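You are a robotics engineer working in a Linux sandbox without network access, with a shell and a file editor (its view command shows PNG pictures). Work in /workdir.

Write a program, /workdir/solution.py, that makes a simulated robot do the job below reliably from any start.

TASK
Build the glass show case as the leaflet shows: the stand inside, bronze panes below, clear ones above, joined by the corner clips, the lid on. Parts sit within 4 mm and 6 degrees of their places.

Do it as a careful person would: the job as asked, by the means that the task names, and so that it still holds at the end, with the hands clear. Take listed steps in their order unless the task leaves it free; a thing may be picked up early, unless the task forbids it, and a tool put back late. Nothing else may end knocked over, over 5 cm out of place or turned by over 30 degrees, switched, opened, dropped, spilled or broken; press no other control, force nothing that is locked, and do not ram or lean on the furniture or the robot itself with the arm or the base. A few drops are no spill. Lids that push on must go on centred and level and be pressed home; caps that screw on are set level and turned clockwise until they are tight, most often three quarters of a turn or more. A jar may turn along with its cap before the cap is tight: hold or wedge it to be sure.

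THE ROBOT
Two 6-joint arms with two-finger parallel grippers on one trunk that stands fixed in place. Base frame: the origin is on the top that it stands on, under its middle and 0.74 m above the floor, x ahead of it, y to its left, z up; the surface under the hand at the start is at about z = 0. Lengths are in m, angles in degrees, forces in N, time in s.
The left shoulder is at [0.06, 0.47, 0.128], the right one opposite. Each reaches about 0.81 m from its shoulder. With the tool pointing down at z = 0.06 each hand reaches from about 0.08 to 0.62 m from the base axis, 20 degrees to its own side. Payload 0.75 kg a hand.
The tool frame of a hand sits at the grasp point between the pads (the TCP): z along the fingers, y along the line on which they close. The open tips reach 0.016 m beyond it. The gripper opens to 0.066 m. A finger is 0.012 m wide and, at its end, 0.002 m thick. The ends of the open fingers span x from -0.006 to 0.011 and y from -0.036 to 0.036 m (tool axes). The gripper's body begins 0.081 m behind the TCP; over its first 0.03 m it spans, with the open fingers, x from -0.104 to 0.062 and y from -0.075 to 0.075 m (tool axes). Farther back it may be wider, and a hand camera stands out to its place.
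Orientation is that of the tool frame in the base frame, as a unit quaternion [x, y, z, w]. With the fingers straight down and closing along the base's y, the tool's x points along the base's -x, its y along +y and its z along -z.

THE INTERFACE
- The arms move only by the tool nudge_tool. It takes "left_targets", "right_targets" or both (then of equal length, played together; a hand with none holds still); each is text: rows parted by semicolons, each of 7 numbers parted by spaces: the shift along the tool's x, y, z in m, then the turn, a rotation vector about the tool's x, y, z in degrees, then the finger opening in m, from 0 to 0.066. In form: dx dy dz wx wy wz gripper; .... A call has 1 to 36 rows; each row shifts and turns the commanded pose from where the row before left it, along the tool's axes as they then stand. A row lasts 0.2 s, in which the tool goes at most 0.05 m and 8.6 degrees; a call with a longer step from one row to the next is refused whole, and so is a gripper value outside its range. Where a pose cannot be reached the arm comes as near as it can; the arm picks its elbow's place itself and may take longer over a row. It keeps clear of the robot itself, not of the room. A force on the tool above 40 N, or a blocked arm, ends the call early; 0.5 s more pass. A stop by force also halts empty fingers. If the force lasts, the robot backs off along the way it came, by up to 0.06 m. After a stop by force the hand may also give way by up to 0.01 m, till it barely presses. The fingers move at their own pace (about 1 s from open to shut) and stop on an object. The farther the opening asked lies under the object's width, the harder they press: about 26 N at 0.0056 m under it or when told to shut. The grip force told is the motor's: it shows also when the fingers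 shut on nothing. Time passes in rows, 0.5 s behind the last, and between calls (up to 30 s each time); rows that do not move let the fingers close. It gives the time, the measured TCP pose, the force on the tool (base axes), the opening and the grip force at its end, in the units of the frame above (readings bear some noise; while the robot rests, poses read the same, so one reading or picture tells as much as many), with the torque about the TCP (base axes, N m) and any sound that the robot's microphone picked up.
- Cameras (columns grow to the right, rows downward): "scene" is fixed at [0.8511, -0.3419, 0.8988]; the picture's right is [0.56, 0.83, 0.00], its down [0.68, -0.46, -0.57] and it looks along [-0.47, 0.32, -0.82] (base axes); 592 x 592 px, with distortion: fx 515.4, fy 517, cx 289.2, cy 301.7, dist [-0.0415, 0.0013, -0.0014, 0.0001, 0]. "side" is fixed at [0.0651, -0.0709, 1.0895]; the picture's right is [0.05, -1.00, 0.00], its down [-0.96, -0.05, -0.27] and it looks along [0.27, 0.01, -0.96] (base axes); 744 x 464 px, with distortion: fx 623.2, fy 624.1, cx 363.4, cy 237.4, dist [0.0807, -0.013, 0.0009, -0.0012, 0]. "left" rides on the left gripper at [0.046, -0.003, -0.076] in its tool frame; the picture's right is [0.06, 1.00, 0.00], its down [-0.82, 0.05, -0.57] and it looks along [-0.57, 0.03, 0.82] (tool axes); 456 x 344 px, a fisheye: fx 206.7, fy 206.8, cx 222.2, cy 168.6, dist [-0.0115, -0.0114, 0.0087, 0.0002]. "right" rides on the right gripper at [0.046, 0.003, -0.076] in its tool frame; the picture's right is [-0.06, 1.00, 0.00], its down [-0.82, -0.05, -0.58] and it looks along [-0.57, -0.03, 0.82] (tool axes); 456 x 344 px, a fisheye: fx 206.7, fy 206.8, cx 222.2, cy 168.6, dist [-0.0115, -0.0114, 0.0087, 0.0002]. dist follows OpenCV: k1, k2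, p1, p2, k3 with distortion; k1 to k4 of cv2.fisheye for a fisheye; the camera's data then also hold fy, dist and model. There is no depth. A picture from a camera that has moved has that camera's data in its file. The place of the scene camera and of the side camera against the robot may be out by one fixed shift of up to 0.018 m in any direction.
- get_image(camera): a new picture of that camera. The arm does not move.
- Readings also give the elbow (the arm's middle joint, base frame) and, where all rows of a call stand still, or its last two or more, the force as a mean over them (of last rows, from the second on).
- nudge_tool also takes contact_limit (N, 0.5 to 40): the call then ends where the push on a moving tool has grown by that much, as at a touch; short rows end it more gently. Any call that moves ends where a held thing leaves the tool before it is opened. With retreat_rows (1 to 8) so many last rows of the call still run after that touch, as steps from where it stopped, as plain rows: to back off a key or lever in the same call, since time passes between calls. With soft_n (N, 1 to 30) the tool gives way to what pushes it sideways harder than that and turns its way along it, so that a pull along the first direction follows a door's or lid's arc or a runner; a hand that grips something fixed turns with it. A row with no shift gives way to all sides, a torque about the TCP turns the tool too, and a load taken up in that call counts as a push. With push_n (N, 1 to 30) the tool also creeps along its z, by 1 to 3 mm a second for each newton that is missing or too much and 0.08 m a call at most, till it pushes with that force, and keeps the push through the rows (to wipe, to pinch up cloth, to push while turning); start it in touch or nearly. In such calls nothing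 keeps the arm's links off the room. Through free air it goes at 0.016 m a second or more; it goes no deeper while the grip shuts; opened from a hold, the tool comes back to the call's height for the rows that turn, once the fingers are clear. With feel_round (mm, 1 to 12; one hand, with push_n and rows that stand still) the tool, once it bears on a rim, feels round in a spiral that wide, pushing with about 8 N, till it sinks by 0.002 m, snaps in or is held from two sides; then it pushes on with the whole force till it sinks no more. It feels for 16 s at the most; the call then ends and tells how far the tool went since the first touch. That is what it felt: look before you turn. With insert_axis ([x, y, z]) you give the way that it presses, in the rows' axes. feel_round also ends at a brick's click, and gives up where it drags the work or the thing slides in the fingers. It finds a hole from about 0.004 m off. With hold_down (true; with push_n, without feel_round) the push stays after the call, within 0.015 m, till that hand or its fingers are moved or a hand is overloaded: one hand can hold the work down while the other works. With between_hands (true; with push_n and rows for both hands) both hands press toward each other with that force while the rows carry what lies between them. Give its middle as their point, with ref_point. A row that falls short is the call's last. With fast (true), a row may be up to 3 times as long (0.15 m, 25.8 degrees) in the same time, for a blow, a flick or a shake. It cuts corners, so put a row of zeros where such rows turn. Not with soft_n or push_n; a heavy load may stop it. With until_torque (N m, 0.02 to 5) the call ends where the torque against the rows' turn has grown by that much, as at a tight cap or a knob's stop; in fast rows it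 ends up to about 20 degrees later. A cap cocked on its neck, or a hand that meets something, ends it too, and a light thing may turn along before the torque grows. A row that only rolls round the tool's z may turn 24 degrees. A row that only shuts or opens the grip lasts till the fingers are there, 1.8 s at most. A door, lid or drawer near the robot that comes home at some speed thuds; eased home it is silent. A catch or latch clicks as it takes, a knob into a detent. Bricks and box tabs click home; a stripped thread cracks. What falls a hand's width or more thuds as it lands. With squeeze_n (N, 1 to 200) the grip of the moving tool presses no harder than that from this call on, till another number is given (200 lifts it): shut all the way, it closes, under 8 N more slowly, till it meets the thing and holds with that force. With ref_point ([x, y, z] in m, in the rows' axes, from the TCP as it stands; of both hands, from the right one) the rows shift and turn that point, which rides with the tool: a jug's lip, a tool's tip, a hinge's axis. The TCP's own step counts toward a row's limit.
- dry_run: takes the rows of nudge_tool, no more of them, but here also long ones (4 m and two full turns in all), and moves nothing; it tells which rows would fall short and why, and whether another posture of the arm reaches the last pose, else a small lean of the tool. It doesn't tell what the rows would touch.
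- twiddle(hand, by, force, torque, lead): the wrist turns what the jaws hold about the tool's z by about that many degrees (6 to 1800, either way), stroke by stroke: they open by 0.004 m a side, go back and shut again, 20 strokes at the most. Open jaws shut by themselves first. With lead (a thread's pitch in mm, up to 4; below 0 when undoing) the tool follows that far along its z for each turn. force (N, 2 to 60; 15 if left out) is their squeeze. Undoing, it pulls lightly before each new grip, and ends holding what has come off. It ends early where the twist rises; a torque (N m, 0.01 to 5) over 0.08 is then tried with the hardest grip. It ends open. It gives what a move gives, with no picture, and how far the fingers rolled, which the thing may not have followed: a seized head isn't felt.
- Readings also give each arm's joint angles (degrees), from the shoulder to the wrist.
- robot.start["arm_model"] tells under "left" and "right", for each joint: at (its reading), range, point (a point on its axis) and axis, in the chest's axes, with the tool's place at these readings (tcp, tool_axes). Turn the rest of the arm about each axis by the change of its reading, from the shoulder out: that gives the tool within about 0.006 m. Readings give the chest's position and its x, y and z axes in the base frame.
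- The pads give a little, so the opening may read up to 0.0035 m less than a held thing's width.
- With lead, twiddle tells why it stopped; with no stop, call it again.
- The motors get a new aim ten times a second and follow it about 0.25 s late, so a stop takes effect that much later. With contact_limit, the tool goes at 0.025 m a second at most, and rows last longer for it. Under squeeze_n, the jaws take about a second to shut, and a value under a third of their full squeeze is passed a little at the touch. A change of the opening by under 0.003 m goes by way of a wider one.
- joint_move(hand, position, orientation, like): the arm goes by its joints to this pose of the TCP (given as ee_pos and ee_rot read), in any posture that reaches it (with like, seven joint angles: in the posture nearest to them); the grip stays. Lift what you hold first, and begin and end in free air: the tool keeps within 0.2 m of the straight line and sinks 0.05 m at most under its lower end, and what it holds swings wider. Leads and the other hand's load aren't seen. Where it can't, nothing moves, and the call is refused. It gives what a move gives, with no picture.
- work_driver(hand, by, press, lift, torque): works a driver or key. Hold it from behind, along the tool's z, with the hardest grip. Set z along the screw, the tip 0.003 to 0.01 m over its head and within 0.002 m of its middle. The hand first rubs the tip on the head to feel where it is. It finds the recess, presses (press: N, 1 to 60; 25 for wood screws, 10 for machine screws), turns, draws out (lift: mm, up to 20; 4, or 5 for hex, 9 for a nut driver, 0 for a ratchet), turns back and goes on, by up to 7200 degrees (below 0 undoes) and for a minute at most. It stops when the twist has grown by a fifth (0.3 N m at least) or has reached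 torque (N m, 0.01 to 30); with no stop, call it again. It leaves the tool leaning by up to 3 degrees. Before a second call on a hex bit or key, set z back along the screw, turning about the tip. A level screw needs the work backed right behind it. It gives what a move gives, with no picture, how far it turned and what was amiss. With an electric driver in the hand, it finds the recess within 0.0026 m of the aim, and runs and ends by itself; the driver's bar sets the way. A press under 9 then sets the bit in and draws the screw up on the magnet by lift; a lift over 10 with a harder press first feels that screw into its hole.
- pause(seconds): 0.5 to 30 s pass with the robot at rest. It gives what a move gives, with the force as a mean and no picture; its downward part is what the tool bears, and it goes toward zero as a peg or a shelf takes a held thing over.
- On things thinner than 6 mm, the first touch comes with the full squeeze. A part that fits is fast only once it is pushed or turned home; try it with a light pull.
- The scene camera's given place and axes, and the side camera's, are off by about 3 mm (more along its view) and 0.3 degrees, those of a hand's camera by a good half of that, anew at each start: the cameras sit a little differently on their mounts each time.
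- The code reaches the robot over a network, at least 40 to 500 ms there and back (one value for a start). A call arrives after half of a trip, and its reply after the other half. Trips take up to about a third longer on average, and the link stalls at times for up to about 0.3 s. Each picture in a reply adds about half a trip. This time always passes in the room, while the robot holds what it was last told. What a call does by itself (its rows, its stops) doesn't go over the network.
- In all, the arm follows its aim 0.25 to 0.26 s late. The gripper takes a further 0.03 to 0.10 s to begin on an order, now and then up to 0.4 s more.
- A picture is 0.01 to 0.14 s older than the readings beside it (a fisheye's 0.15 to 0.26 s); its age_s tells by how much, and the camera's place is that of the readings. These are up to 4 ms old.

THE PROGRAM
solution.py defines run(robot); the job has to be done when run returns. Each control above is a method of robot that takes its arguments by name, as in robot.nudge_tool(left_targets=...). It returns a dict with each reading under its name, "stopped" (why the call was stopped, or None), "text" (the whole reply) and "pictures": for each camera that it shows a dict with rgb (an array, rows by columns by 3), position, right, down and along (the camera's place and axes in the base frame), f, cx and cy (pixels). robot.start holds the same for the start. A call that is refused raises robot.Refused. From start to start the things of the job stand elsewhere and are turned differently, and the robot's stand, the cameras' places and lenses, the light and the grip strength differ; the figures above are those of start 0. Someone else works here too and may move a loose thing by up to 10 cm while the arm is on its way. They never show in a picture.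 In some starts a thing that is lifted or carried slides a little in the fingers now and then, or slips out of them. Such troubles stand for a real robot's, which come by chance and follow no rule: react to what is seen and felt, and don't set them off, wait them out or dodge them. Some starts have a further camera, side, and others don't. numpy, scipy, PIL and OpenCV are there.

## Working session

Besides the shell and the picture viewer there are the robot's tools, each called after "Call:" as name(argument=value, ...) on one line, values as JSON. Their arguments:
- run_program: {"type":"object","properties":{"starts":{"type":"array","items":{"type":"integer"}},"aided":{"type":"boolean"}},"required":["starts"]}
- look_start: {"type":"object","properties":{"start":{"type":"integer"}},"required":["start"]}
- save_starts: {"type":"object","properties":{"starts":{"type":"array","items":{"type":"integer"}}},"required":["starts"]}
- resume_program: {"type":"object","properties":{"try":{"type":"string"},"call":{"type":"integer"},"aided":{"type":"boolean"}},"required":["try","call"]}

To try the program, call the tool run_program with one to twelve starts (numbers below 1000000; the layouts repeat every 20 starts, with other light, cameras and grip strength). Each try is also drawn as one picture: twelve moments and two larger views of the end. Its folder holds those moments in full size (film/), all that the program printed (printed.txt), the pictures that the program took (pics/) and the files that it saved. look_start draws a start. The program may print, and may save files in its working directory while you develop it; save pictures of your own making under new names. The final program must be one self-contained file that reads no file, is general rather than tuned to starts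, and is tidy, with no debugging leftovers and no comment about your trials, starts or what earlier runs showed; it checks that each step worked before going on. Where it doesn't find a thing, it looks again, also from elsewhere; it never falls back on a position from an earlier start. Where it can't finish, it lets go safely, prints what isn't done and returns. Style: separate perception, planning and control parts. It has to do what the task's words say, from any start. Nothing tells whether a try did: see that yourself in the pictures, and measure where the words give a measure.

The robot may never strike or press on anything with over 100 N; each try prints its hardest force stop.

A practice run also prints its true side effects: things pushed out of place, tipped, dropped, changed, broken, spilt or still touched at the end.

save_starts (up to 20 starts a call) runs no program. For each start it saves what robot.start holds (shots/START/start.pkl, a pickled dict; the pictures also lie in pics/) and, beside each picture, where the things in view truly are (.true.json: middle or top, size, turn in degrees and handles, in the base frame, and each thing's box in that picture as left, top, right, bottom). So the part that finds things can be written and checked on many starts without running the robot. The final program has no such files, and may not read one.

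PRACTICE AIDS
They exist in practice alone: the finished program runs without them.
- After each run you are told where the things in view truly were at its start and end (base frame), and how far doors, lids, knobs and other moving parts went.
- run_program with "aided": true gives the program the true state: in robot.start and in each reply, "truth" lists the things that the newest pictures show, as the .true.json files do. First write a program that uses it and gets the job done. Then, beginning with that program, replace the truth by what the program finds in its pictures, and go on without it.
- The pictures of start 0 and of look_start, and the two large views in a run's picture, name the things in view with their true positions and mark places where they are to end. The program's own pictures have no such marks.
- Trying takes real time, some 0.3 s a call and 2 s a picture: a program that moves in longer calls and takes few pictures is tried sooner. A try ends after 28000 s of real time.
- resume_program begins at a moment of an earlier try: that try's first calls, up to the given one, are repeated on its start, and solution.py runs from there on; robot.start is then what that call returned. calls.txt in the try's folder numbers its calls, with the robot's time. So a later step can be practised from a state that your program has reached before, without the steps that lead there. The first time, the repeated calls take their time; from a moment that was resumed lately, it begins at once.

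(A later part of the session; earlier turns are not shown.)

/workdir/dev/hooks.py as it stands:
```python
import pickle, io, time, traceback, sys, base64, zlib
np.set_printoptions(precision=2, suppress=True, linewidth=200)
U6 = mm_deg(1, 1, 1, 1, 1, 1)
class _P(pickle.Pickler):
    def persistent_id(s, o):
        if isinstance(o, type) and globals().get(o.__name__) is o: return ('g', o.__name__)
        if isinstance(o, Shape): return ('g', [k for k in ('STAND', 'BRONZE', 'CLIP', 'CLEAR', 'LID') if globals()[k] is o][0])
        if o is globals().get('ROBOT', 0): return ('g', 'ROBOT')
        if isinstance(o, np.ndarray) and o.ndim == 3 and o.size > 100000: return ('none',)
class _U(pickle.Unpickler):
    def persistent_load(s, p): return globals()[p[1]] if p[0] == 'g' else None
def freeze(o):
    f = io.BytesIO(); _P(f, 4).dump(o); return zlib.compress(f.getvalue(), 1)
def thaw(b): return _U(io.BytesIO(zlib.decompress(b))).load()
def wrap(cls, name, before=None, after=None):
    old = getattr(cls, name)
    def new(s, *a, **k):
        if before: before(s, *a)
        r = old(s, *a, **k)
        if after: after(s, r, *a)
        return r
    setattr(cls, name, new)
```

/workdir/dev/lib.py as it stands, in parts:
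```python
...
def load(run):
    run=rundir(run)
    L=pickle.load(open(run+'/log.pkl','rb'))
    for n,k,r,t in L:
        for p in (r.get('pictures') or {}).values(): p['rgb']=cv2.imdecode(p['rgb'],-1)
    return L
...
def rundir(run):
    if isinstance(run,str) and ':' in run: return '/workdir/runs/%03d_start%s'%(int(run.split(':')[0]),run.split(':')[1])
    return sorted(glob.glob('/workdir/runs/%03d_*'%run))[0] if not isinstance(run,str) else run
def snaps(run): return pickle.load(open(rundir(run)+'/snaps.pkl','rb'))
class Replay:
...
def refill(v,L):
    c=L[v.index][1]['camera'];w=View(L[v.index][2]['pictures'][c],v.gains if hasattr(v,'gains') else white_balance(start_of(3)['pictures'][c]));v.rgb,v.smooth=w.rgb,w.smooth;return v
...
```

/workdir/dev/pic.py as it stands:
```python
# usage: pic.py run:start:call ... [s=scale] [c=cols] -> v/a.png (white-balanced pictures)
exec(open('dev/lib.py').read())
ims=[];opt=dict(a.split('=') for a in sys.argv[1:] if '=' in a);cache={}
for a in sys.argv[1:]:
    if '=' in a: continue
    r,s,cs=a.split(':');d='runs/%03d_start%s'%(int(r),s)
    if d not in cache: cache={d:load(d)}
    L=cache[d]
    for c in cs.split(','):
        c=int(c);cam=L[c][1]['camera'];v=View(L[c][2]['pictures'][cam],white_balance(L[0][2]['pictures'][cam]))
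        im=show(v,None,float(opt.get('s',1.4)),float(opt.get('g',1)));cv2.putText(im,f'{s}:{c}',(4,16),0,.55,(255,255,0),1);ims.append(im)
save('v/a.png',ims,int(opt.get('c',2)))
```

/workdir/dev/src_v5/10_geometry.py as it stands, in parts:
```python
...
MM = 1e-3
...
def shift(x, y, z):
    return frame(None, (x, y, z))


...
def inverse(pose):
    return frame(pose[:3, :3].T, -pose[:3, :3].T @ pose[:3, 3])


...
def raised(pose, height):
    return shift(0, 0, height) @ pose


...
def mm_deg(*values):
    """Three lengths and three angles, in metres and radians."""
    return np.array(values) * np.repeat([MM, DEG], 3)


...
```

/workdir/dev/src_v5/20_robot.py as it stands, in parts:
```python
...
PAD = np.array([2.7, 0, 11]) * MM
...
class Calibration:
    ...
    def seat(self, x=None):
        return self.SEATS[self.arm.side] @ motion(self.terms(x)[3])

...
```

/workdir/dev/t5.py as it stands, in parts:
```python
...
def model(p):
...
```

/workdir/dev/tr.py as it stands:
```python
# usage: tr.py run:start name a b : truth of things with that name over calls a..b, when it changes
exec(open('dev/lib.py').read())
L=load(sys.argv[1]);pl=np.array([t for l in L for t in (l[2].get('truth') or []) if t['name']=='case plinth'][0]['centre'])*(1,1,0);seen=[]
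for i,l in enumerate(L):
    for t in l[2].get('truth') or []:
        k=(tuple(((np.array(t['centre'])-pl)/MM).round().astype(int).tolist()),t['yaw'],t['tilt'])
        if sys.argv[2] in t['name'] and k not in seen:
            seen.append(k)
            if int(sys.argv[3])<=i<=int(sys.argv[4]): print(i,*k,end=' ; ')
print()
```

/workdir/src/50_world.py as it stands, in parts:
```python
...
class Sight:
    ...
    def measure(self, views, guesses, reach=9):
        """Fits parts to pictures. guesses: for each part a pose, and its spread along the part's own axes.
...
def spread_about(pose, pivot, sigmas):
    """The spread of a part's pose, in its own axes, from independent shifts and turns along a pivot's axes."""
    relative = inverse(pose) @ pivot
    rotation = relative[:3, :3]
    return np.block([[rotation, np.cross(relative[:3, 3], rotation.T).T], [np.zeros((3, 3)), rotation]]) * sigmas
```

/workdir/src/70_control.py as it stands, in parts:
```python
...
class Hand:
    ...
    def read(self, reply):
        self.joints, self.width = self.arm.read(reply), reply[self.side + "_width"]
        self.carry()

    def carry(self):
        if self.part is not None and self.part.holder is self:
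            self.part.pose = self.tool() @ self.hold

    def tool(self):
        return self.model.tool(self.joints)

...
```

```bash
cd /workdir; grep -v "judged\|meas " runs/020_start340/trace.txt | grep -B22 -A22 "does not sit" | cut -c1-150; python3 dev/tr.py 20:340 bronze 150 200 | cut -c1-900; python3 dev/pic.py 20:340:161,162 20:342:226,244 s=1.3 c=2
```

```text
150    lined 0.3 -0.2 0.2 | 0.1 -0.2 -0.3 rot -0.2 -0.7 0.1
152    hold -0.8 -0.1 -0.3 0.3 -0.3 -0.3
152   survey keys -2.9 -0.5 30.3 | -3.2 -0.5 22.8 rot 0.2 4.0 -0.0 seat 0.0 0.0 0.0 0.0 0.0 0.0 w 4.2
154    lined 0.3 0.4 -0.1 | -0.3 0.4 -0.4 rot -0.2 -0.9 0.4
155    stroked, above aim by -1.4 at 61.5 -2.6 40.4
156    moved l 7 off 0.7 -0.5 -1.7 -0.0 0.0 0.1 contact
157    moved l 3 off 1.0 0.6 2.6 -0.2 -0.1 0.3 contact
159    hold 7.2 0.1 2.5 0.1 -0.6 -0.4
159   survey keys -7.7 -0.9 -0.4 | -7.7 -0.5 -0.2 rot 0.1 -0.1 0.2 seat 0.0 0.0 0.0 0.0 0.0 0.0 w 4.2
159   ENTERED
159 true_up
160    moved l 6 off -2.0 -5.2 5.2 -1.0 -0.2 0.0 contact
162    hold -0.3 0.6 -0.0 0.5 2.6 -0.8
162   survey keys -0.1 1.7 8.4 | -0.4 2.4 0.5 rot -0.4 4.2 0.3 seat 0.0 0.0 0.0 0.0 0.0 0.0 w 4.3
163    moved l 5 off -1.0 -1.8 2.0 -0.3 -0.1 0.4 contact
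165    hold 7.2 0.3 1.8 0.3 1.7 -0.9
165   survey keys -6.6 -0.0 -0.1 | -6.6 0.5 1.1 rot 0.1 -0.6 0.3 seat 0.0 0.0 0.0 0.0 0.0 0.0 w 4.3
166    moved l 7 off -2.4 -6.0 5.2 -0.9 -0.1 0.1 contact
168    hold 12.4 0.6 2.6 0.3 2.3 -0.9
168   survey keys -9.4 2.2 5.9 | -9.4 1.9 3.0 rot -0.2 1.5 -0.1 seat 0.0 0.0 0.0 0.0 0.0 0.0 w 4.3
168 let_go
170    moved l 7 off 1.2 -0.0 4.0 -0.6 -0.4 0.0 
172 TROUBLE the bronze pane does not sit
172 recover
172 FETCH bronze pane right from 59.2 -9.7 31.8 rest - lean 14 t 1030
173    moved l 17 off 3.5 0.6 -0.3 -0.2 -0.1 0.1 
175    moved r 36 off 0.5 -0.1 -0.4 0.0 -0.1 0.0 
177    moved r 8 off 1.8 -1.7 -1.7 -0.1 0.1 -0.1 
178    moved r 1 off 0.1 0.4 -1.4 0.1 0.1 -0.2 
180    moved r 5 off -0.6 -0.8 -1.8 -0.2 0.1 0.1 
180 DELIVER right to 61.0 -0.0 27.3 final cost 0.2 lean 15
180 insert
181    moved r 1 off -0.5 0.4 -4.1 -0.1 0.1 0.2 
182    moved l 22 off -0.5 1.7 -1.2 0.1 -0.0 -0.4 
182   watcher at -225.6 94.4 66.0
184    hold 6.2 0.4 4.8 -0.1 1.3 -0.0
184   survey keys 7.9 0.2 42.3 | 7.8 0.5 37.2 rot 0.0 2.7 0.2 seat 0.0 0.0 0.0 0.0 0.0 0.0 w 4.7
185    moved r 4 off 0.2 0.4 -4.6 -0.3 0.5 0.1 
186    lined 0.3 -0.6 -0.3 | 0.2 -0.5 0.2 rot 0.3 -0.7 0.1
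188    hold 6.6 0.2 5.2 -0.1 1.6 0.0
188   survey keys -0.7 0.3 27.2 | -0.9 0.1 20.4 rot 0.6 3.6 -0.1 seat 0.0 0.0 0.0 0.0 0.0 0.0 w 4.7
189    moved r 1 off 0.4 -0.2 0.3 0.1 0.1 -0.1 
190    lined 0.2 0.2 -0.2 | 0.3 0.3 0.2 rot 0.2 -0.6 0.0
192    hold 6.3 0.2 5.4 -0.1 1.9 0.0
192   survey keys -2.3 -0.3 28.5 | -2.5 -0.3 21.9 rot 0.2 3.5 -0.0 seat 0.0 0.0 0.0 0.0 0.0 0.0 w 4.7
150 (62, 1, 107) -90.0 4 ; 154 (62, 0, 108) -91.0 5 ; 155 (62, 1, 94) -90.0 4 ; 156 (61, 1, 87) -90.0 0 ; 157 (62, 1, 81) -90.0 0 ; 160 (0, -60, 82) 0.0 0 ; 160 (60, 5, 85) -90.0 4 ; 160 (0, 62, 82) -180.0 0 ; 163 (61, 1, 82) -90.0 0 ; 166 (60, 4, 85) -90.0 4 ; 180 (60, 0, 114) -90.0 0 ; 181 (61, 11, 121) -90.0 3 ; 182 (60, 11, 121) -90.0 3 ; 183 (60, 12, 121) -90.0 3 ; 185 (60, 2, 103) -90.0 4 ; 186 (61, 3, 105) -90.0 4 ; 189 (61, 1, 109) -90.0 4 ; 190 (61, 1, 107) -90.0 4 ; 193 (62, 1, 96) -90.0 5 ; 194 (61, 1, 89) -90.0 1 ; 195 (60, 0, 82) -90.0 0 ; 198 (61, 0, 82) -90.0 0 ; 
```

View /workdir/v/a.png

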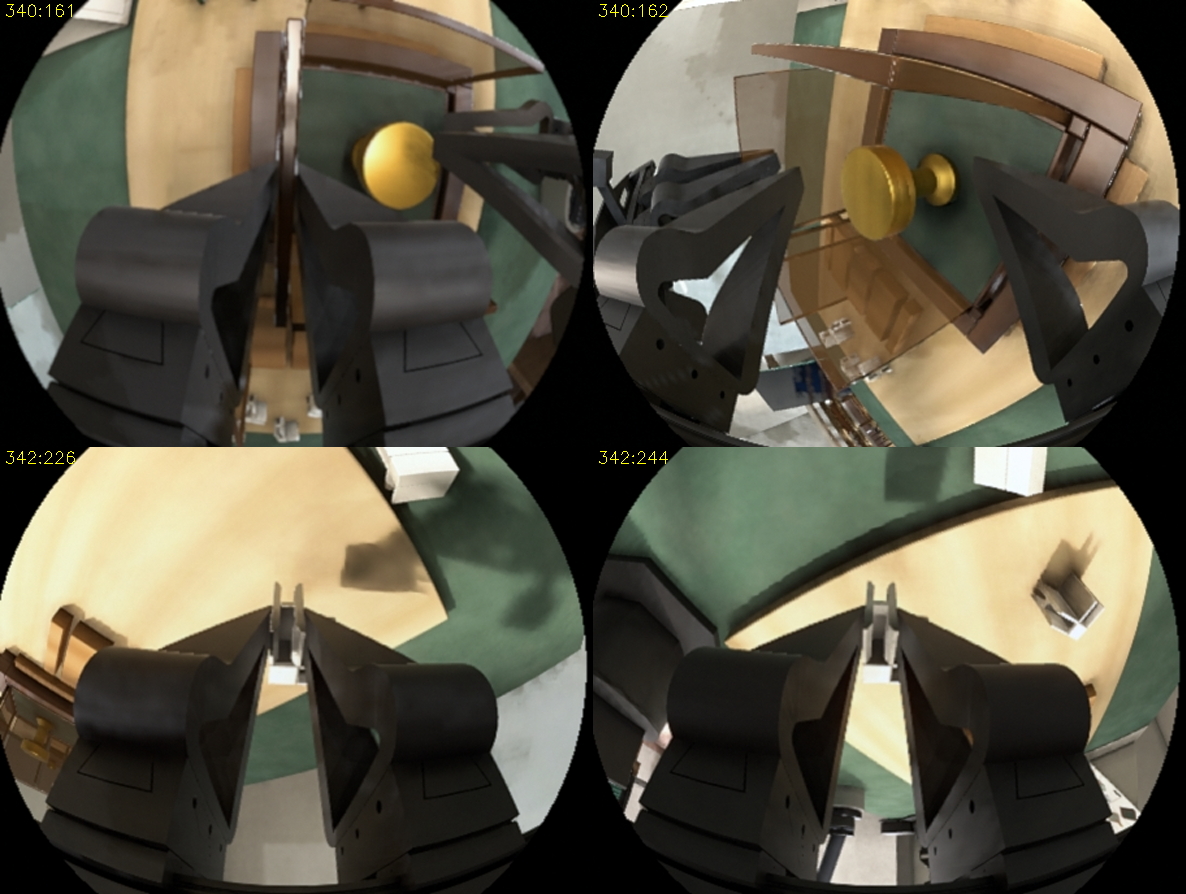

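```bash
cd /workdir; cat dev/jumps.py; cat dev/slidetest.py; for c in 226 244 263; do grep "^$c .*meas" runs/020_start342/trace.txt | cut -c1-100 | sort -k5 -n -r | head -3; grep "^$c .*meas" runs/020_start342/trace.txt | head -1; done; grep "^159 .*meas" runs/020_start340/trace.txt
```

```text
# usage: jumps.py glob : new resting positions of loose things, with the nearest hand distance since the last sighting
exec(open('dev/lib.py').read())
for d in sorted(glob.glob('runs/'+sys.argv[1])):
    L=pickle.load(open(d+'/log.pkl','rb'));pl=np.array([t for l in L for t in (l[2].get('truth') or []) if t['name']=='case plinth'][0]['centre'])*(1,1,0);seen=[];o=[]
    for i,l in enumerate(L):
        for t in l[2].get('truth') or []:
            c=np.array(t['centre'])
            if t['name'] in('corner clip','display stand','case lid') and c[2]<.06 and not any(n==t['name'] and np.linalg.norm(c-p)<.006 for n,p in seen):
                seen.append((t['name'],c))
                if i>0: o.append('%d %s %s hand %.0f'%(i,t['name'].split()[1],((c-pl)/MM).round().astype(int),min(np.linalg.norm(np.array(l[2][s+'_ee_pos'])-c) for s in SIDES)/MM))
    print(d[-3:],' ; '.join(o))
# usage: slidetest.py glob step : two-view in-hand measures, as logged and with a synthetic slide
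exec(open('dev/lib.py').read())
if os.environ.get('X'): exec(os.environ['X'])
TR={'stand':'display stand','clip':'corner clip','lid':'case lid'}
CEN={'stand':(0,0,.034),'clip':(.009,.009,0),'lid':(0,0,.0215)}
step=int(sys.argv[2]);rng=np.random.default_rng(1);res=collections.defaultdict(list);k=0
for d in sorted(glob.glob('runs/'+sys.argv[1])):
    L=load(d);pl=np.array([t for l in L for t in (l[2].get('truth') or []) if t['name']=='case plinth'][0]['centre'])*(1,1,0);last=None
    for tag,i,b in snaps(d):
        if tag!='measure' or i==last: continue
        ROBOT=Replay(L,i);S,views,guesses,*rest=thaw(b);p=next(iter(guesses))
        if p.holder is None or len(views)<2 and isinstance(p.shape,Pane): continue
        last=i;k+=1
        if k%step: continue
        for v in views: refill(v,L)
        T=[t for v in views for t in (L[v.index][2].get('truth') or []) if t['name']==TR.get(p.shape.name,p.shape.name)]
        err=lambda f:min([np.linalg.norm(np.array(t['centre'])-pl-apply(f.pose,CEN.get(p.shape.name,(0,0,.0545)))) for t in T],default=np.nan)/MM
        h=p.holder;others={q:g for q,g in guesses.items() if q is not p};f0=S.measure(views,guesses,*rest)[p]
        t0=time.time();f1=measure_in_hand(S,views,h,others)[p];t1=time.time()-t0
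        big=isinstance(p.shape,Pane);sl=rng.uniform(0,20 if big else 6);tu=rng.normal(0,6 if big else 10)
        tool=h.tool();hold=inverse(tool)@f1.pose
        h.hold=shift(*tool[2,:3]*(1,0,1)*sl*MM)@about(PAD,turn(EY,tu*DEG))@hold;h.carry()
        f2=measure_in_hand(S,views,h,others)[p]
        e=[err(f) for f in (f0,f1,f2)];res[p.shape.name].append(e+[t1]+list(FITS[-1].x[:2]*p.shape.swell))
        if max(e[1:])>4 or e[0]>4: print(d[-3:],i,p.shape.name,len(views),'err %.0f %.0f %.0f'%tuple(e),'sup %.2f %.2f %.2f'%(f0.support,f1.support,f2.support),'slid %.0f %.0f'%(sl,tu),flush=True)
for n,v in res.items(): v=np.array(v);print(n,len(v),'bad',(v[:,:3]>4).sum(0),'median',np.nanmedian(v,0).round(2))
226    meas clip sup 0.43 n 69 d -0.0 -0.3 -0.2 -0.5 0.1 -0.0
226    meas clip sup 0.41 n 73 d -0.4 -3.8 1.2 -4.2 0.2 -0.5
226    meas clip sup 0.37 n 76 d -0.5 -1.6 -1.6 -0.9 0.0 -0.4
226    meas clip sup 0.37 n 76 d -0.5 -1.6 -1.6 -0.9 0.0 -0.4
244    meas clip sup 0.50 n 81 d -0.1 -0.5 -0.3 -0.6 0.1 -0.2
244    meas clip sup 0.49 n 81 d -0.2 -5.7 -0.2 -4.1 0.2 -0.5
244    meas clip sup 0.41 n 89 d -0.1 -0.9 -1.1 -0.8 -0.2 -0.4
244    meas clip sup 0.41 n 89 d -0.1 -0.9 -1.1 -0.8 -0.2 -0.4
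263    meas clip sup 0.37 n 55 d -0.6 0.0 -1.1 0.0 -0.5 -0.1
263    meas clip sup 0.35 n 63 d -3.8 -0.2 -2.0 -0.0 -0.2 -0.0
263    meas clip sup 0.33 n 78 d 1.0 -0.6 2.5 0.4 1.7 0.8
263    meas clip sup 0.29 n 92 d -1.3 -0.7 -0.1 -1.2 1.0 0.6
159    meas bronze pane sup 0.46 n 124 d 0.7 -0.0 -0.5 0.0 -0.2 0.3
159    meas bronze pane sup 0.54 n 122 d -7.9 -0.1 3.1 0.0 -0.3 0.4
159    meas bronze pane sup 0.36 n 121 d -2.3 -0.6 1.7 -0.2 -0.5 1.0
159    meas bronze pane sup 0.37 n 130 d -8.9 -0.0 2.4 -0.1 6.6 0.8
159    meas bronze pane sup 0.54 n 122 d -7.9 -0.1 -0.9 0.0 -0.3 0.4
159    meas bronze pane sup 0.35 n 108 d 13.0 0.0 -3.3 -0.0 -8.2 0.4
159    meas bronze pane sup 0.31 n 112 d 11.4 0.1 -1.3 -0.0 -5.2 0.3
159    meas bronze pane sup 0.27 n 75 d -12.1 -0.3 0.6 0.2 3.9 0.9
159    meas bronze pane sup 0.33 n 79 d -9.9 -0.3 0.2 0.1 2.0 0.7
159    meas bronze pane sup 0.51 n 89 d -8.0 -0.1 -6.7 0.0 -0.2 0.7
159    meas bronze pane sup 0.36 n 81 d 3.8 0.1 6.3 0.0 -3.3 0.5
159    meas bronze pane sup 0.26 n 98 d 3.5 0.2 3.2 -0.1 -2.3 0.4
159    meas bronze pane sup 0.54 n 122 d -0.0 -0.1 0.0 -0.0 -0.0 0.1
```

```bash
cd /workdir; cat src/50_world.py
```

```text
# ======================================================================================
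# Perception: what is where
# ======================================================================================

class Trouble(Exception):
    """A step could not be done as planned."""


class Hopeless(Exception):
    """The job cannot be finished."""


class Part:
    """One piece of the case. It is racked, lies about, is held, or is built in and then has a place."""

    def __init__(self, shape, pose, racked=False):
        self.shape, self.pose, self.racked = shape, pose, racked
        self.place = self.holder = None
        self.failures, self.tired, self.found_again, self.recognised = [], False, False, True

    def body(self):
        return self.shape.body.at(self.pose)

    def solid(self):
        return self.shape.solid.at(self.pose)

    def level(self):
        return self.body().points[:, 2].min()

    def top(self):
        return self.body().points[:, 2].max()

    def height_over(self, seat):
        return (apply(inverse(seat) @ self.pose, self.shape.keys) - self.shape.keys)[:, 2].max()

    def sideways_of(self, place):
        """How far its middle and its top are beside where they belong."""
        points = self.shape.body.points
        points = np.array([points.mean(0), points[points[:, 2] > points[:, 2].max() - MM].mean(0)])
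        return np.linalg.norm((apply(self.pose, points) - apply(place, points))[:, :2], axis=1).max()

    def lying_spread(self, shifted):
        """The spread of its pose when it may have slid by some millimetres; on the board's edge it may also tilt."""
        points = self.body().points
        on_edge = np.ptp(ground_under(points + 4 * MM * NORMALS[:, None])) > 0
        sigmas = mm_deg(shifted, shifted, *((1, 2, 2) if on_edge else (0.5, 0.5, 0.5)), 5)
        return spread_about(self.pose, frame(None, points.mean(0)), sigmas)

    def rest(self):
        """The index of the rest that is nearest to how it lies."""
        ups = np.array([[(rest @ twin)[2, :3] for twin in self.shape.twins] for rest in self.shape.rests])
        return (ups @ self.pose[2, :3]).max(1).argmax()


class World:
    """The parts that are known, and the space in which missing ones may be."""

    ANYWHERE = box((-300, 400), (-700, 700), (0, 75))

    def __init__(self, base):
        self.base = base
        self.parts = [Part(shape, pose, racked=True) for shape, pose in RACK_SLOTS]
        self.untouched, self.forgotten = set(self.parts), []
        self.unexplored = [self.ANYWHERE]

    def landmarks(self):
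        return [(BENCH, np.eye(4))] + [(part.shape, part.pose) for part in self.parts if part in self.untouched]

    def obstacles(self, without=()):
        parts = [part.body() for part in self.parts if part not in without]
        return union([BENCH.body, TRUNK.at(self.base)] + parts + self.unexplored)

    def hiders(self, without=()):
        parts = [part.solid() for part in self.parts if part.shape.opaque and part not in without]
        return union([BENCH.hiders, TRUNK.at(self.base)] + parts)

    def known(self, without=()):
        """Everything that may be seen on the board and the table, apart from the robot's arms."""
        parts = [part.solid() for part in self.parts if part not in without]
        return union([BENCH.fittings, union([TRUNK, FEET]).at(self.base)] + parts)

    def spare(self, shape):
        return [part for part in self.parts if part.shape is shape and part.place is None]

    def lacks(self, shape):
        return sum(part.shape is shape for part in self.parts) < len(shape.places)

    def lacking(self):
        return [shape for shape in BUILD_ORDER if self.lacks(shape)]

    def forget(self, part):
        """Gives up what is known of a part. Until it is found, it may be where it was, below that, or lie anywhere."""
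        points = part.body().points
        self.parts.remove(part)
        self.forgotten.append(part)
        self.unexplored += [self.ANYWHERE, hull(np.r_[points, points * (1, 1, 0)] / MM)]

    def forgotten_at(self, shape, pose):
        return [part for part in self.forgotten if part.shape is shape and shape.apart(part.pose, pose) < 7 * MM]

    def add(self, part):
        for earlier in self.forgotten_at(part.shape, part.pose):
            part.failures, part.found_again = earlier.failures, True
        self.parts.append(part)

    def free_slots(self):
        taken = [part.pose[:3, 3] for part in self.parts if part.racked]
        return [pose for _, pose in RACK_SLOTS if all(np.abs(pose[:3, 3] - other).max() > 0.02 for other in taken)]

    def lying_near(self, part):
        return [other for other in self.parts if other is not part and other.shape.rests and other.place is None
                and other.body().gaps(part.body()).min() < 0.1]

    def next_shape(self):
        return next((shape for shape in BUILD_ORDER if self.open_places(shape)), None)

    def built(self):
        return [part for part in self.parts if part.place is not None]

    def open_places(self, shape):
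        taken = [part.place[:3, 3] for part in self.built() if part.shape is shape]
        return [place for place in shape.places if all(np.abs(place[:3, 3] - other).max() > MM for other in taken)]

    def bearers(self, shape, place):
        """The built-in parts that a part goes into or onto at this place, each with the key that meets it."""
        return [(part, key) for key in apply(place, shape.keys) for part in self.built() if part.shape is not shape
                and shape.body.at(place).gaps(part.shape.body.at(part.place)).min() < 2 * MM
                and part.shape.body.at(part.place).hides(key, key[None] + MM * EZ, 3 * MM)[0]]

    def seat_for(self, shape, place):
        """The place, moved along with the parts that bear it as they now stand."""
        rows, misses = [np.diag(1 / mm_deg(5, 5, 5, 0.3, 0.3, 1.5))], [np.zeros(6)]
        for part, key in self.bearers(shape, place):
            weights = part.shape.binds[:, None] * part.place[:3, :3].T / (0.5 * MM)
            rows.append(weights @ swing([key - place[:3, 3]])[0])
            misses.append(weights @ (apply(part.pose @ inverse(part.place), key) - key))
        return nudged(place, np.linalg.lstsq(np.concatenate(rows), np.concatenate(misses), rcond=None)[0])


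def find_base(view):
    """The robot's base frame within the case frame, from where the tan board lies on the green table; or None."""
    cell, half = 0.004, 0.48
    x, y = np.meshgrid(np.arange(-0.45, 1.15, cell), np.arange(-0.85, 0.85, cell), indexing="ij")
    pixels = view.project(np.stack([x, y, np.full(x.shape, BOARD_TOP)], -1), view.read_pose)
    tan, green = (np.linalg.norm(tints(view.colours(pixels)) - tint, axis=-1) < 0.19 for tint in (TAN, GREEN))
    evidence = ((tan * 1.0 - green) * view.inside(pixels)).astype(np.float32)
    grid = np.stack(np.meshgrid(*[np.arange(-half, half, cell)] * 2, [0.0], indexing="ij"), -1)[:, :, 0]
    matches = []
    for yaw in np.arange(-44, 45, 2) * DEG:
        u, v, _ = np.moveaxis(grid @ rot(EZ, yaw), -1, 0)
        outside = np.maximum(np.abs(u - 0.03) - 0.165, np.abs(v) - 0.42)
        felt = np.maximum(np.abs(u), np.abs(v)) < 0.055
        template = ((outside < 0) * 1.0 - (outside >= 0) * (outside < 0.04) - 2.0 * felt).astype(np.float32)
        _, score, _, (column, row) = cv2.minMaxLoc(cv2.matchTemplate(evidence, template, cv2.TM_CCORR))
        matches.append((score / np.abs(template).sum(), x[row, 0] + half, y[0, column] + half, yaw))
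    _, case_x, case_y, yaw = max(matches)
    base = inverse(shift(case_x, case_y, 0) @ turn(EZ, yaw))
    spread = mm_deg(12, 12, 12, *((2, 2, 2) if view.fisheye else (0.4, 0.4, 1.2)))
    fit = Fit(lambda x: [Sighting(view, BENCH, motion(x * spread) @ base @ view.read_pose)], 6,
              lambda x: BENCH.hiders, (20, 6, 3), 3000)
    view.pose = motion(fit.x * spread) @ base @ view.read_pose
    step = fit.x * spread * (1, 1, 0, 0, 0, 1)
    return motion(step) @ base if fit.support()[0] > 0.3 else None


def locate_robot(robot):
    """The robot's base frame within the case frame, from the first picture in which the bench is recognised."""
    cameras = [camera for camera in ("scene", "side", *SIDES) if camera in robot.start["pictures"]]
    fresh = (robot.get_image(camera=camera)["pictures"][camera] for camera in cameras)
    for picture in itertools.chain((robot.start["pictures"][camera] for camera in cameras), fresh):
        base = find_base(View(picture))
        if base is not None:
            return base
    raise Hopeless("no camera shows the board with the plinth")


class Sight:
    """Takes pictures, works out where each was taken from, and measures parts in them."""

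    VIEW_NOISE = mm_deg(0.5, 0.5, 0.5, 0.1, 0.1, 0.1)
    SEAT_NOISE = mm_deg(0.2, 0.2, 0.2, 0.03, 0.03, 0.03)

    def __init__(self, robot, world, hands):
        self.robot, self.world, self.hands = robot, world, hands

    def look(self, hand):
        """A picture from a hand's camera. If the bench is recognised in it, that also calibrates the arm."""
        view = View(self.robot.get_image(camera=hand.side)["pictures"][hand.side], hand.lens.gains)
        if hand.part is None and hand.width > 0.02:
            self.find_seat(hand, view)
        model, view.hand = hand.model, hand
        view.pose, view.spread, gain = model.expect(lambda x: model.camera(hand.joints, x), self.VIEW_NOISE)
        others = [other.outline() for other in self.hands if other is not hand]
        view.blockers = union([hand.in_own_sight(hand.width)] + [body.at(inverse(view.pose)) for body in others])
        landmarks, hiders = self.world.landmarks(), self.world.hiders()
        doubt = view.doubt(view.spread, 0.2)
        fit = Fit(lambda x: [Sighting(view, shape, view.pose @ motion(view.spread @ x), pose) for shape, pose in landmarks], 6,
                  lambda x: hiders, (int(min(2 * doubt, 50)), 9, 3) if doubt > 6 else (7, 3), 20000 if doubt > 6 else 600)
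        support, count = fit.support()
        view.located = support > (0.45 if doubt > 6 else 0.35) and count > (100 if doubt > 6 else 15)
        if view.located:
            view.pose = view.pose @ motion(view.spread @ fit.x)
            view.spread = view.spread @ np.linalg.cholesky(fit.covariance)
            model.learn(gain, fit)
            hand.carry()
        return view

    def find_seat(self, hand, view):
        model, shape = hand.model, Fingers(hand.width)
        seat, spread, gain = model.expect(model.seat, self.SEAT_NOISE)
        fit = Fit(lambda x: [Sighting(view, shape, seat @ motion(spread @ x))], 6, lambda x: None,
                  (14, 4) if np.abs(spread).max() > 1.2 * MM else (4,), 600)
        if fit.support()[0] > 0.6:
            model.learn(gain, fit)

    def measure(self, views, guesses, reach=9):
        """Fits parts to pictures. guesses: for each part a pose, and its spread along the part's own axes.

        Gives for each part its pose, the share of its edges that were found, and their number.
        """
        parts = list(guesses)
        still = self.world.hiders(parts)
        riders = {view.hand.part: index for index, view in enumerate(views) if view.hand is not None}

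        def poses(x):
            steps = x[len(views):].reshape(-1, 6)
            cameras = [view.pose @ motion(view.spread @ step) for view, step in zip(views, steps)]
            found = [pose @ motion(spread @ step) for (pose, spread), step in zip(guesses.values(), steps[len(views):])]
            return cameras, [cameras[riders[part]] @ inverse(views[riders[part]].pose) @ pose if part in riders else pose
                             for part, pose in zip(parts, found)]

        def layout(x):
            cameras, found = poses(x)
            return [Sighting(view, part.shape, camera, pose, part.shape.swell * blur)
                    for part, pose in zip(parts, found) for view, camera, blur in zip(views, cameras, x)]

        def hiders(x):
            return union([still] + [part.shape.solid.at(pose) for part, pose in zip(parts, poses(x)[1]) if part.shape.opaque])

        fit = Fit(layout, 7 * len(views) + 6 * len(parts), hiders, (reach, 5, 3) if reach > 9 else (reach, 3), 300 * reach)
        return {part: Finding(pose, *fit.support(index * len(views) + np.arange(len(views))))
                for index, (part, pose) in enumerate(zip(parts, poses(fit.x)[1]))}


Finding = collections.namedtuple("Finding", "pose support count")


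def spread_about(pose, pivot, sigmas):
    """The spread of a part's pose, in its own axes, from independent shifts and turns along a pivot's axes."""
    relative = inverse(pose) @ pivot
    rotation = relative[:3, :3]
    return np.block([[rotation, np.cross(relative[:3, 3], rotation.T).T], [np.zeros((3, 3)), rotation]]) * sigmas
```

```bash
cd /workdir; python3 - <<'E'
exec(open('dev/lib.py').read())
for run,a,b in (('20:362',473,480),('20:340',426,430),('20:352',362,366),('19:331',124,128),('19:336',86,90),('20:349',436,442),('20:350',26,30),('19:331',28,32)):
    L=pickle.load(open(rundir(run)+'/log.pkl','rb'));print(run)
    for i in range(a,b):
        n,k,r,t=L[i];s='right' if 'right_targets' in k or k.get('camera')=='right' or k.get('hand')=='right' else 'left'
        print('  ',i,n,s,len(k.get(s+'_targets','').split(';')),'t %.1f'%r['clock'],'w %.1f %.1f'%(r['left_width']/MM,r['right_width']/MM),'z %.0f'%(r[s+'_ee_pos'][2]/MM),r[s+'_finger_force'],(r['stopped'] or '')[:50])
E
grep -n "hold\|FETCH\|TROUBLE" runs/019_start325/trace.txt | grep -A6 "FETCH clear" | tail -24 | cut -c1-120; python3 dev/tr.py 19:325 clear 0 900 | cut -c1-1800 | rev | cut -c1-700 | rev
```

```text
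20:362
481:313 FETCH clear pane right from 5.0 -175.0 15.0 rest - lean 42 t 1556
487:319    hold 5.1 0.0 -3.7 0.1 2.6 -0.1
493:323    hold 4.2 0.5 -1.8 0.2 2.8 0.0
500:327    hold 2.5 0.3 -1.6 0.1 5.0 0.2
507:333    hold 1.5 0.4 0.2 0.0 6.4 0.3
514:338    hold -0.5 0.3 2.4 -0.1 8.6 0.5
521:343    hold -1.0 0.2 3.3 -0.1 10.1 0.5Traceback (most recent call last):
  File "<stdin>", line 6, in <module>
KeyError: 'clock'
bash: rev: command not found
bash: rev: command not found
```

```bash
cd /workdir; python3 - <<'E'
exec(open('dev/lib.py').read())
for run,a,b in (('20:362',474,480),('20:340',427,430),('20:352',363,366),('19:331',125,128),('19:336',87,90),('20:349',438,442),('20:350',27,30),('19:331',29,32),('19:325',316,320)):
    L=pickle.load(open(rundir(run)+'/log.pkl','rb'));print(run)
    for i in range(a,b):
        n,k,r,t=L[i];s='right' if 'right_targets' in k or k.get('camera')=='right' or k.get('hand')=='right' else 'left'
        if s+'_width' not in r: continue
        print('  ',i,n[:5],s,len(k.get(s+'_targets','').split(';')),'t',r['text'].split('clock')[1][:8].strip() if 'clock' in r['text'] else r['text'][:20],'w %.1f %.1f'%(r['left_width']/MM,r['right_width']/MM),'z %.0f'%(r[s+'_ee_pos'][2]/MM),r[s+'_finger_force'],(r['stopped'] or '')[:30])
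E
python3 dev/tr.py 19:325 clear 314 325 | cut -c1-600
```

```text
20:362
   474 nudge right 9 t : 1198.4 w 28.8 21.0 z 116 0.1 
   475 nudge right 2 t : 1199.8 w 28.8 4.3 z 116 32.6 
   476 nudge right 7 t : 1202.0 w 28.8 4.2 z 148 33.0 
   477 nudge left 18 t : 1206.6 w 28.8 4.2 z 212 0.1 
   478 nudge right 36 t : 1213.0 w 28.8 0.0 z 297 24.6 stopped in row 26 (right hand)
   479 joint left 1 t : 1214.0 w 28.8 0.0 z 211 0.0 
20:340
   427 nudge right 9 t : 1016.9 w 66.1 21.4 z 118 0.0 
   428 nudge right 2 t : 1018.3 w 66.1 4.4 z 118 32.8 
   429 nudge right 7 t : 1020.4 w 66.1 0.1 z 153 23.4 
20:352
   363 nudge right 9 t : 884.1 w 66.0 20.7 z 119 0.1 
   364 nudge right 2 t : 885.6 w 66.0 4.4 z 118 33.2 
   365 nudge right 7 t : 887.8 w 66.0 0.1 z 154 25.8 
19:331
   125 nudge left 3 t : 330.4 w 20.4 65.5 z 114 0.1 
   126 nudge left 2 t : 331.8 w 4.4 65.5 z 114 23.1 
   127 nudge left 7 t : 334.0 w 0.0 65.5 z 148 18.0 
19:336
   87 nudge right 10 t : 208.3 w 64.7 21.7 z 117 0.0 
   88 nudge right 2 t : 209.5 w 64.7 4.3 z 117 33.4 
   89 nudge right 7 t : 211.5 w 64.7 0.0 z 158 25.7 
20:349
   439 nudge right 33 t : 1150.5 w 65.7 0.1 z 231 25.0 stopped in row 13 (right hand)
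   440 joint left 1 t : 1151.8 w 65.7 0.1 z 169 0.0 
   441 joint right 1 t : 1153.0 w 65.7 0.1 z 231 25.3 
20:350
   27 nudge left 7 t : 95.8
l w 0.1 66.1 z 117 18.2 stopped in row 7 (left hand): 
   28 joint left 1 t : 96.6
l w 0.1 66.1 z 118 18.1 
   29 joint right 1 t : 97.5
l w 0.1 66.1 z 150 0.0 
19:331
   29 nudge left 22 t : 102.1 w 0.0 65.9 z 207 14.6 stopped in row 11 (left hand):
   30 joint left 1 t : 103.1 w 0.0 65.9 z 206 14.6 
   31 joint right 1 t : 104.1 w 0.0 65.9 z 143 0.1 
19:325
   316 nudge right 9 t : 679.9 w 28.4 20.7 z 114 0.0 
   317 nudge right 2 t : 681.3 w 28.4 4.4 z 113 33.3 
   318 nudge right 7 t : 683.3 w 28.4 4.4 z 145 32.9 
318 (7, -176, 103) -90.0 0 ; 320 (9, -183, 86) -90.0 1 ; 321 (-52, -86, 211) 129.0 27 ; 322 (-13, 62, 214) -180.0 6 ; 323 (-13, 62, 213) -180.0 7 ; 324 (-13, 61, 203) 180.0 7 ; 325 (-13, 60, 203) 180.0 7 ; 
```

```bash
cd /workdir; cat > dev/lifttest.py <<'E'
# usage: lifttest.py glob : single-view pane measures after lifting; support against assumed slide
exec(open('dev/lib.py').read())
for d in sorted(glob.glob('runs/'+sys.argv[1])):
    L=load(d);last=None
    for tag,i,b in snaps(d):
        if tag!='measure' or i==last: continue
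        ROBOT=Replay(L,i);S,views,guesses,*rest=thaw(b);p=next(iter(guesses))
        if p.holder is None or len(views)>1 or not isinstance(p.shape,Pane) or p.pose[2,3]>.07: continue
        last=i
        for v in views: refill(v,L)
        h=p.holder;h.hold=inverse(h.grip.tool);h.carry();tool=views[0].pose@inverse(h.model.seat());o=[]
        for sl in (-21,-14,-7,0,7,14,21):
            pose=raised(tool@h.hold,-sl*MM)
            f=S.measure(views,{p:(pose,spread_about(pose,tool@shift(*PAD),mm_deg(1.5,.5,2,.5,1,.5)))},9)[p]
            o.append('%.2f/%d(%.0f)'%(f.support,f.count,(pose[2,3]-f.pose[2,3])/MM+sl))
        print(d[-3:],i,p.shape.name[:5],'lean %.0f'%np.degrees(np.arccos(-tool[2,2])),*o,flush=True)
E
python3 dev/lifttest.py '019_start32[1457]'; python3 dev/pic.py 19:325:319 19:324:$(grep -A8 "FETCH clear" runs/019_start324/trace.txt | grep hold | head -1 | cut -d' ' -f1) s=1.4
```

```text
321 58 bronz lean 30 0.59/89(-22) 0.59/85(-13) 0.68/83(-7) 0.66/82(-2) 0.56/69(6) 0.52/60(13) 0.50/45(21)
321 86 bronz lean 0 0.65/105(-18) 0.69/102(-12) 0.75/97(-6) 0.81/92(0) 0.81/83(7) 0.81/78(13) 0.83/60(20)
321 118 bronz lean 31 0.41/113(-20) 0.44/111(-13) 0.47/105(-7) 0.52/97(-0) 0.55/84(7) 0.53/72(14) 0.55/63(21)
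321 151 bronz lean 15 0.57/97(-18) 0.71/91(-11) 0.75/89(-6) 0.77/86(0) 0.82/76(6) 0.79/70(13) 0.77/53(20)
324 63 bronz lean 30 0.53/92(-22) 0.54/90(-14) 0.65/84(-5) 0.70/82(-0) 0.66/79(5) 0.65/70(13) 0.65/54(20)
324 98 bronz lean 1 0.69/103(-18) 0.75/99(-12) 0.82/94(-6) 0.87/90(0) 0.89/78(7) 0.89/69(14) 0.91/53(21)
324 128 bronz lean 15 0.72/110(-20) 0.75/106(-14) 0.79/102(-7) 0.83/95(0) 0.82/83(7) 0.81/73(14) 0.83/61(20)
324 168 bronz lean 15 0.48/101(-21) 0.64/79(-11) 0.69/92(-6) 0.71/89(-0) 0.71/84(6) 0.72/77(13) 0.72/62(19)
324 301 clear lean 30 0.65/90(-21) 0.68/88(-14) 0.78/82(-4) 0.84/79(0) 0.82/70(6) 0.79/65(13) 0.69/47(21)
324 329 clear lean 1 0.75/103(-18) 0.77/101(-13) 0.81/96(-7) 0.83/92(-1) 0.83/80(6) 0.80/71(13) 0.76/57(19)
324 364 clear lean 15 0.70/109(-20) 0.71/105(-14) 0.73/103(-7) 0.77/98(-1) 0.76/82(6) 0.75/73(13) 0.75/61(20)
324 413 clear lean 0 0.73/102(-18) 0.76/99(-13) 0.79/95(-7) 0.83/91(-0) 0.81/74(6) 0.80/69(13) 0.77/55(20)
325 65 bronz lean 30 0.54/89(-21) 0.55/87(-15) 0.64/85(-6) 0.63/83(-2) 0.55/70(7) 0.52/49(14) 0.50/45(21)
325 88 bronz lean 1 0.54/82(-20) 0.65/84(-11) 0.69/67(-6) 0.75/62(0) 0.75/52(7) 0.83/42(13) 0.81/37(20)
325 145 bronz lean 30 0.38/114(-20) 0.45/91(-13) 0.48/83(-7) 0.52/77(-0) 0.53/62(7) 0.50/56(13) 0.53/48(20)
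325 171 bronz lean 15 0.59/75(-19) 0.70/77(-10) 0.73/91(-6) 0.77/54(-0) 0.80/45(6) 0.78/43(12) 0.85/30(19)
325 319 clear lean 42 0.74/84(-20) 0.77/83(-14) 0.79/83(-7) 0.82/82(-0) 0.85/71(7) 0.87/61(14) 0.87/53(20)
327 74 bronz lean 30 0.51/91(-22) 0.54/88(-14) 0.63/82(-5) 0.66/81(-1) 0.61/72(5) 0.53/60(14) 0.52/56(21)
327 99 bronz lean 0 0.57/87(-18) 0.65/87(-13) 0.68/95(-7) 0.74/90(-0) 0.73/79(6) 0.72/73(13) 0.74/33(20)
327 128 bronz lean 15 0.60/110(-19) 0.61/107(-13) 0.63/103(-7) 0.69/97(-0) 0.65/84(7) 0.64/54(13) 0.73/41(20)
327 130 bronz lean 9 0.57/111(-20) 0.60/108(-13) 0.63/103(-7) 0.70/96(0) 0.70/82(7) 0.67/73(14) 0.69/48(20)
327 158 bronz lean 15 0.48/77(-16) 0.56/80(-12) 0.65/92(-7) 0.66/84(-1) 0.66/56(6) 0.66/52(12) 0.56/31(19)
327 285 clear lean 30 0.73/90(-20) 0.76/87(-13) 0.79/85(-7) 0.84/83(-0) 0.90/70(7) 0.90/68(14) 0.90/59(20)
327 327 clear lean 0 0.77/106(-18) 0.81/104(-13) 0.82/102(-7) 0.85/97(-1) 0.83/84(6) 0.80/81(13) 0.75/65(19)
327 411 clear lean 15 0.75/110(-19) 0.78/107(-13) 0.81/103(-7) 0.85/98(-0) 0.85/81(7) 0.85/74(14) 0.83/69(20)
327 469 clear lean 15 0.49/100(-20) 0.73/93(-11) 0.78/90(-6) 0.80/87(-1) 0.77/77(5) 0.70/68(12) 0.66/66(19)
```

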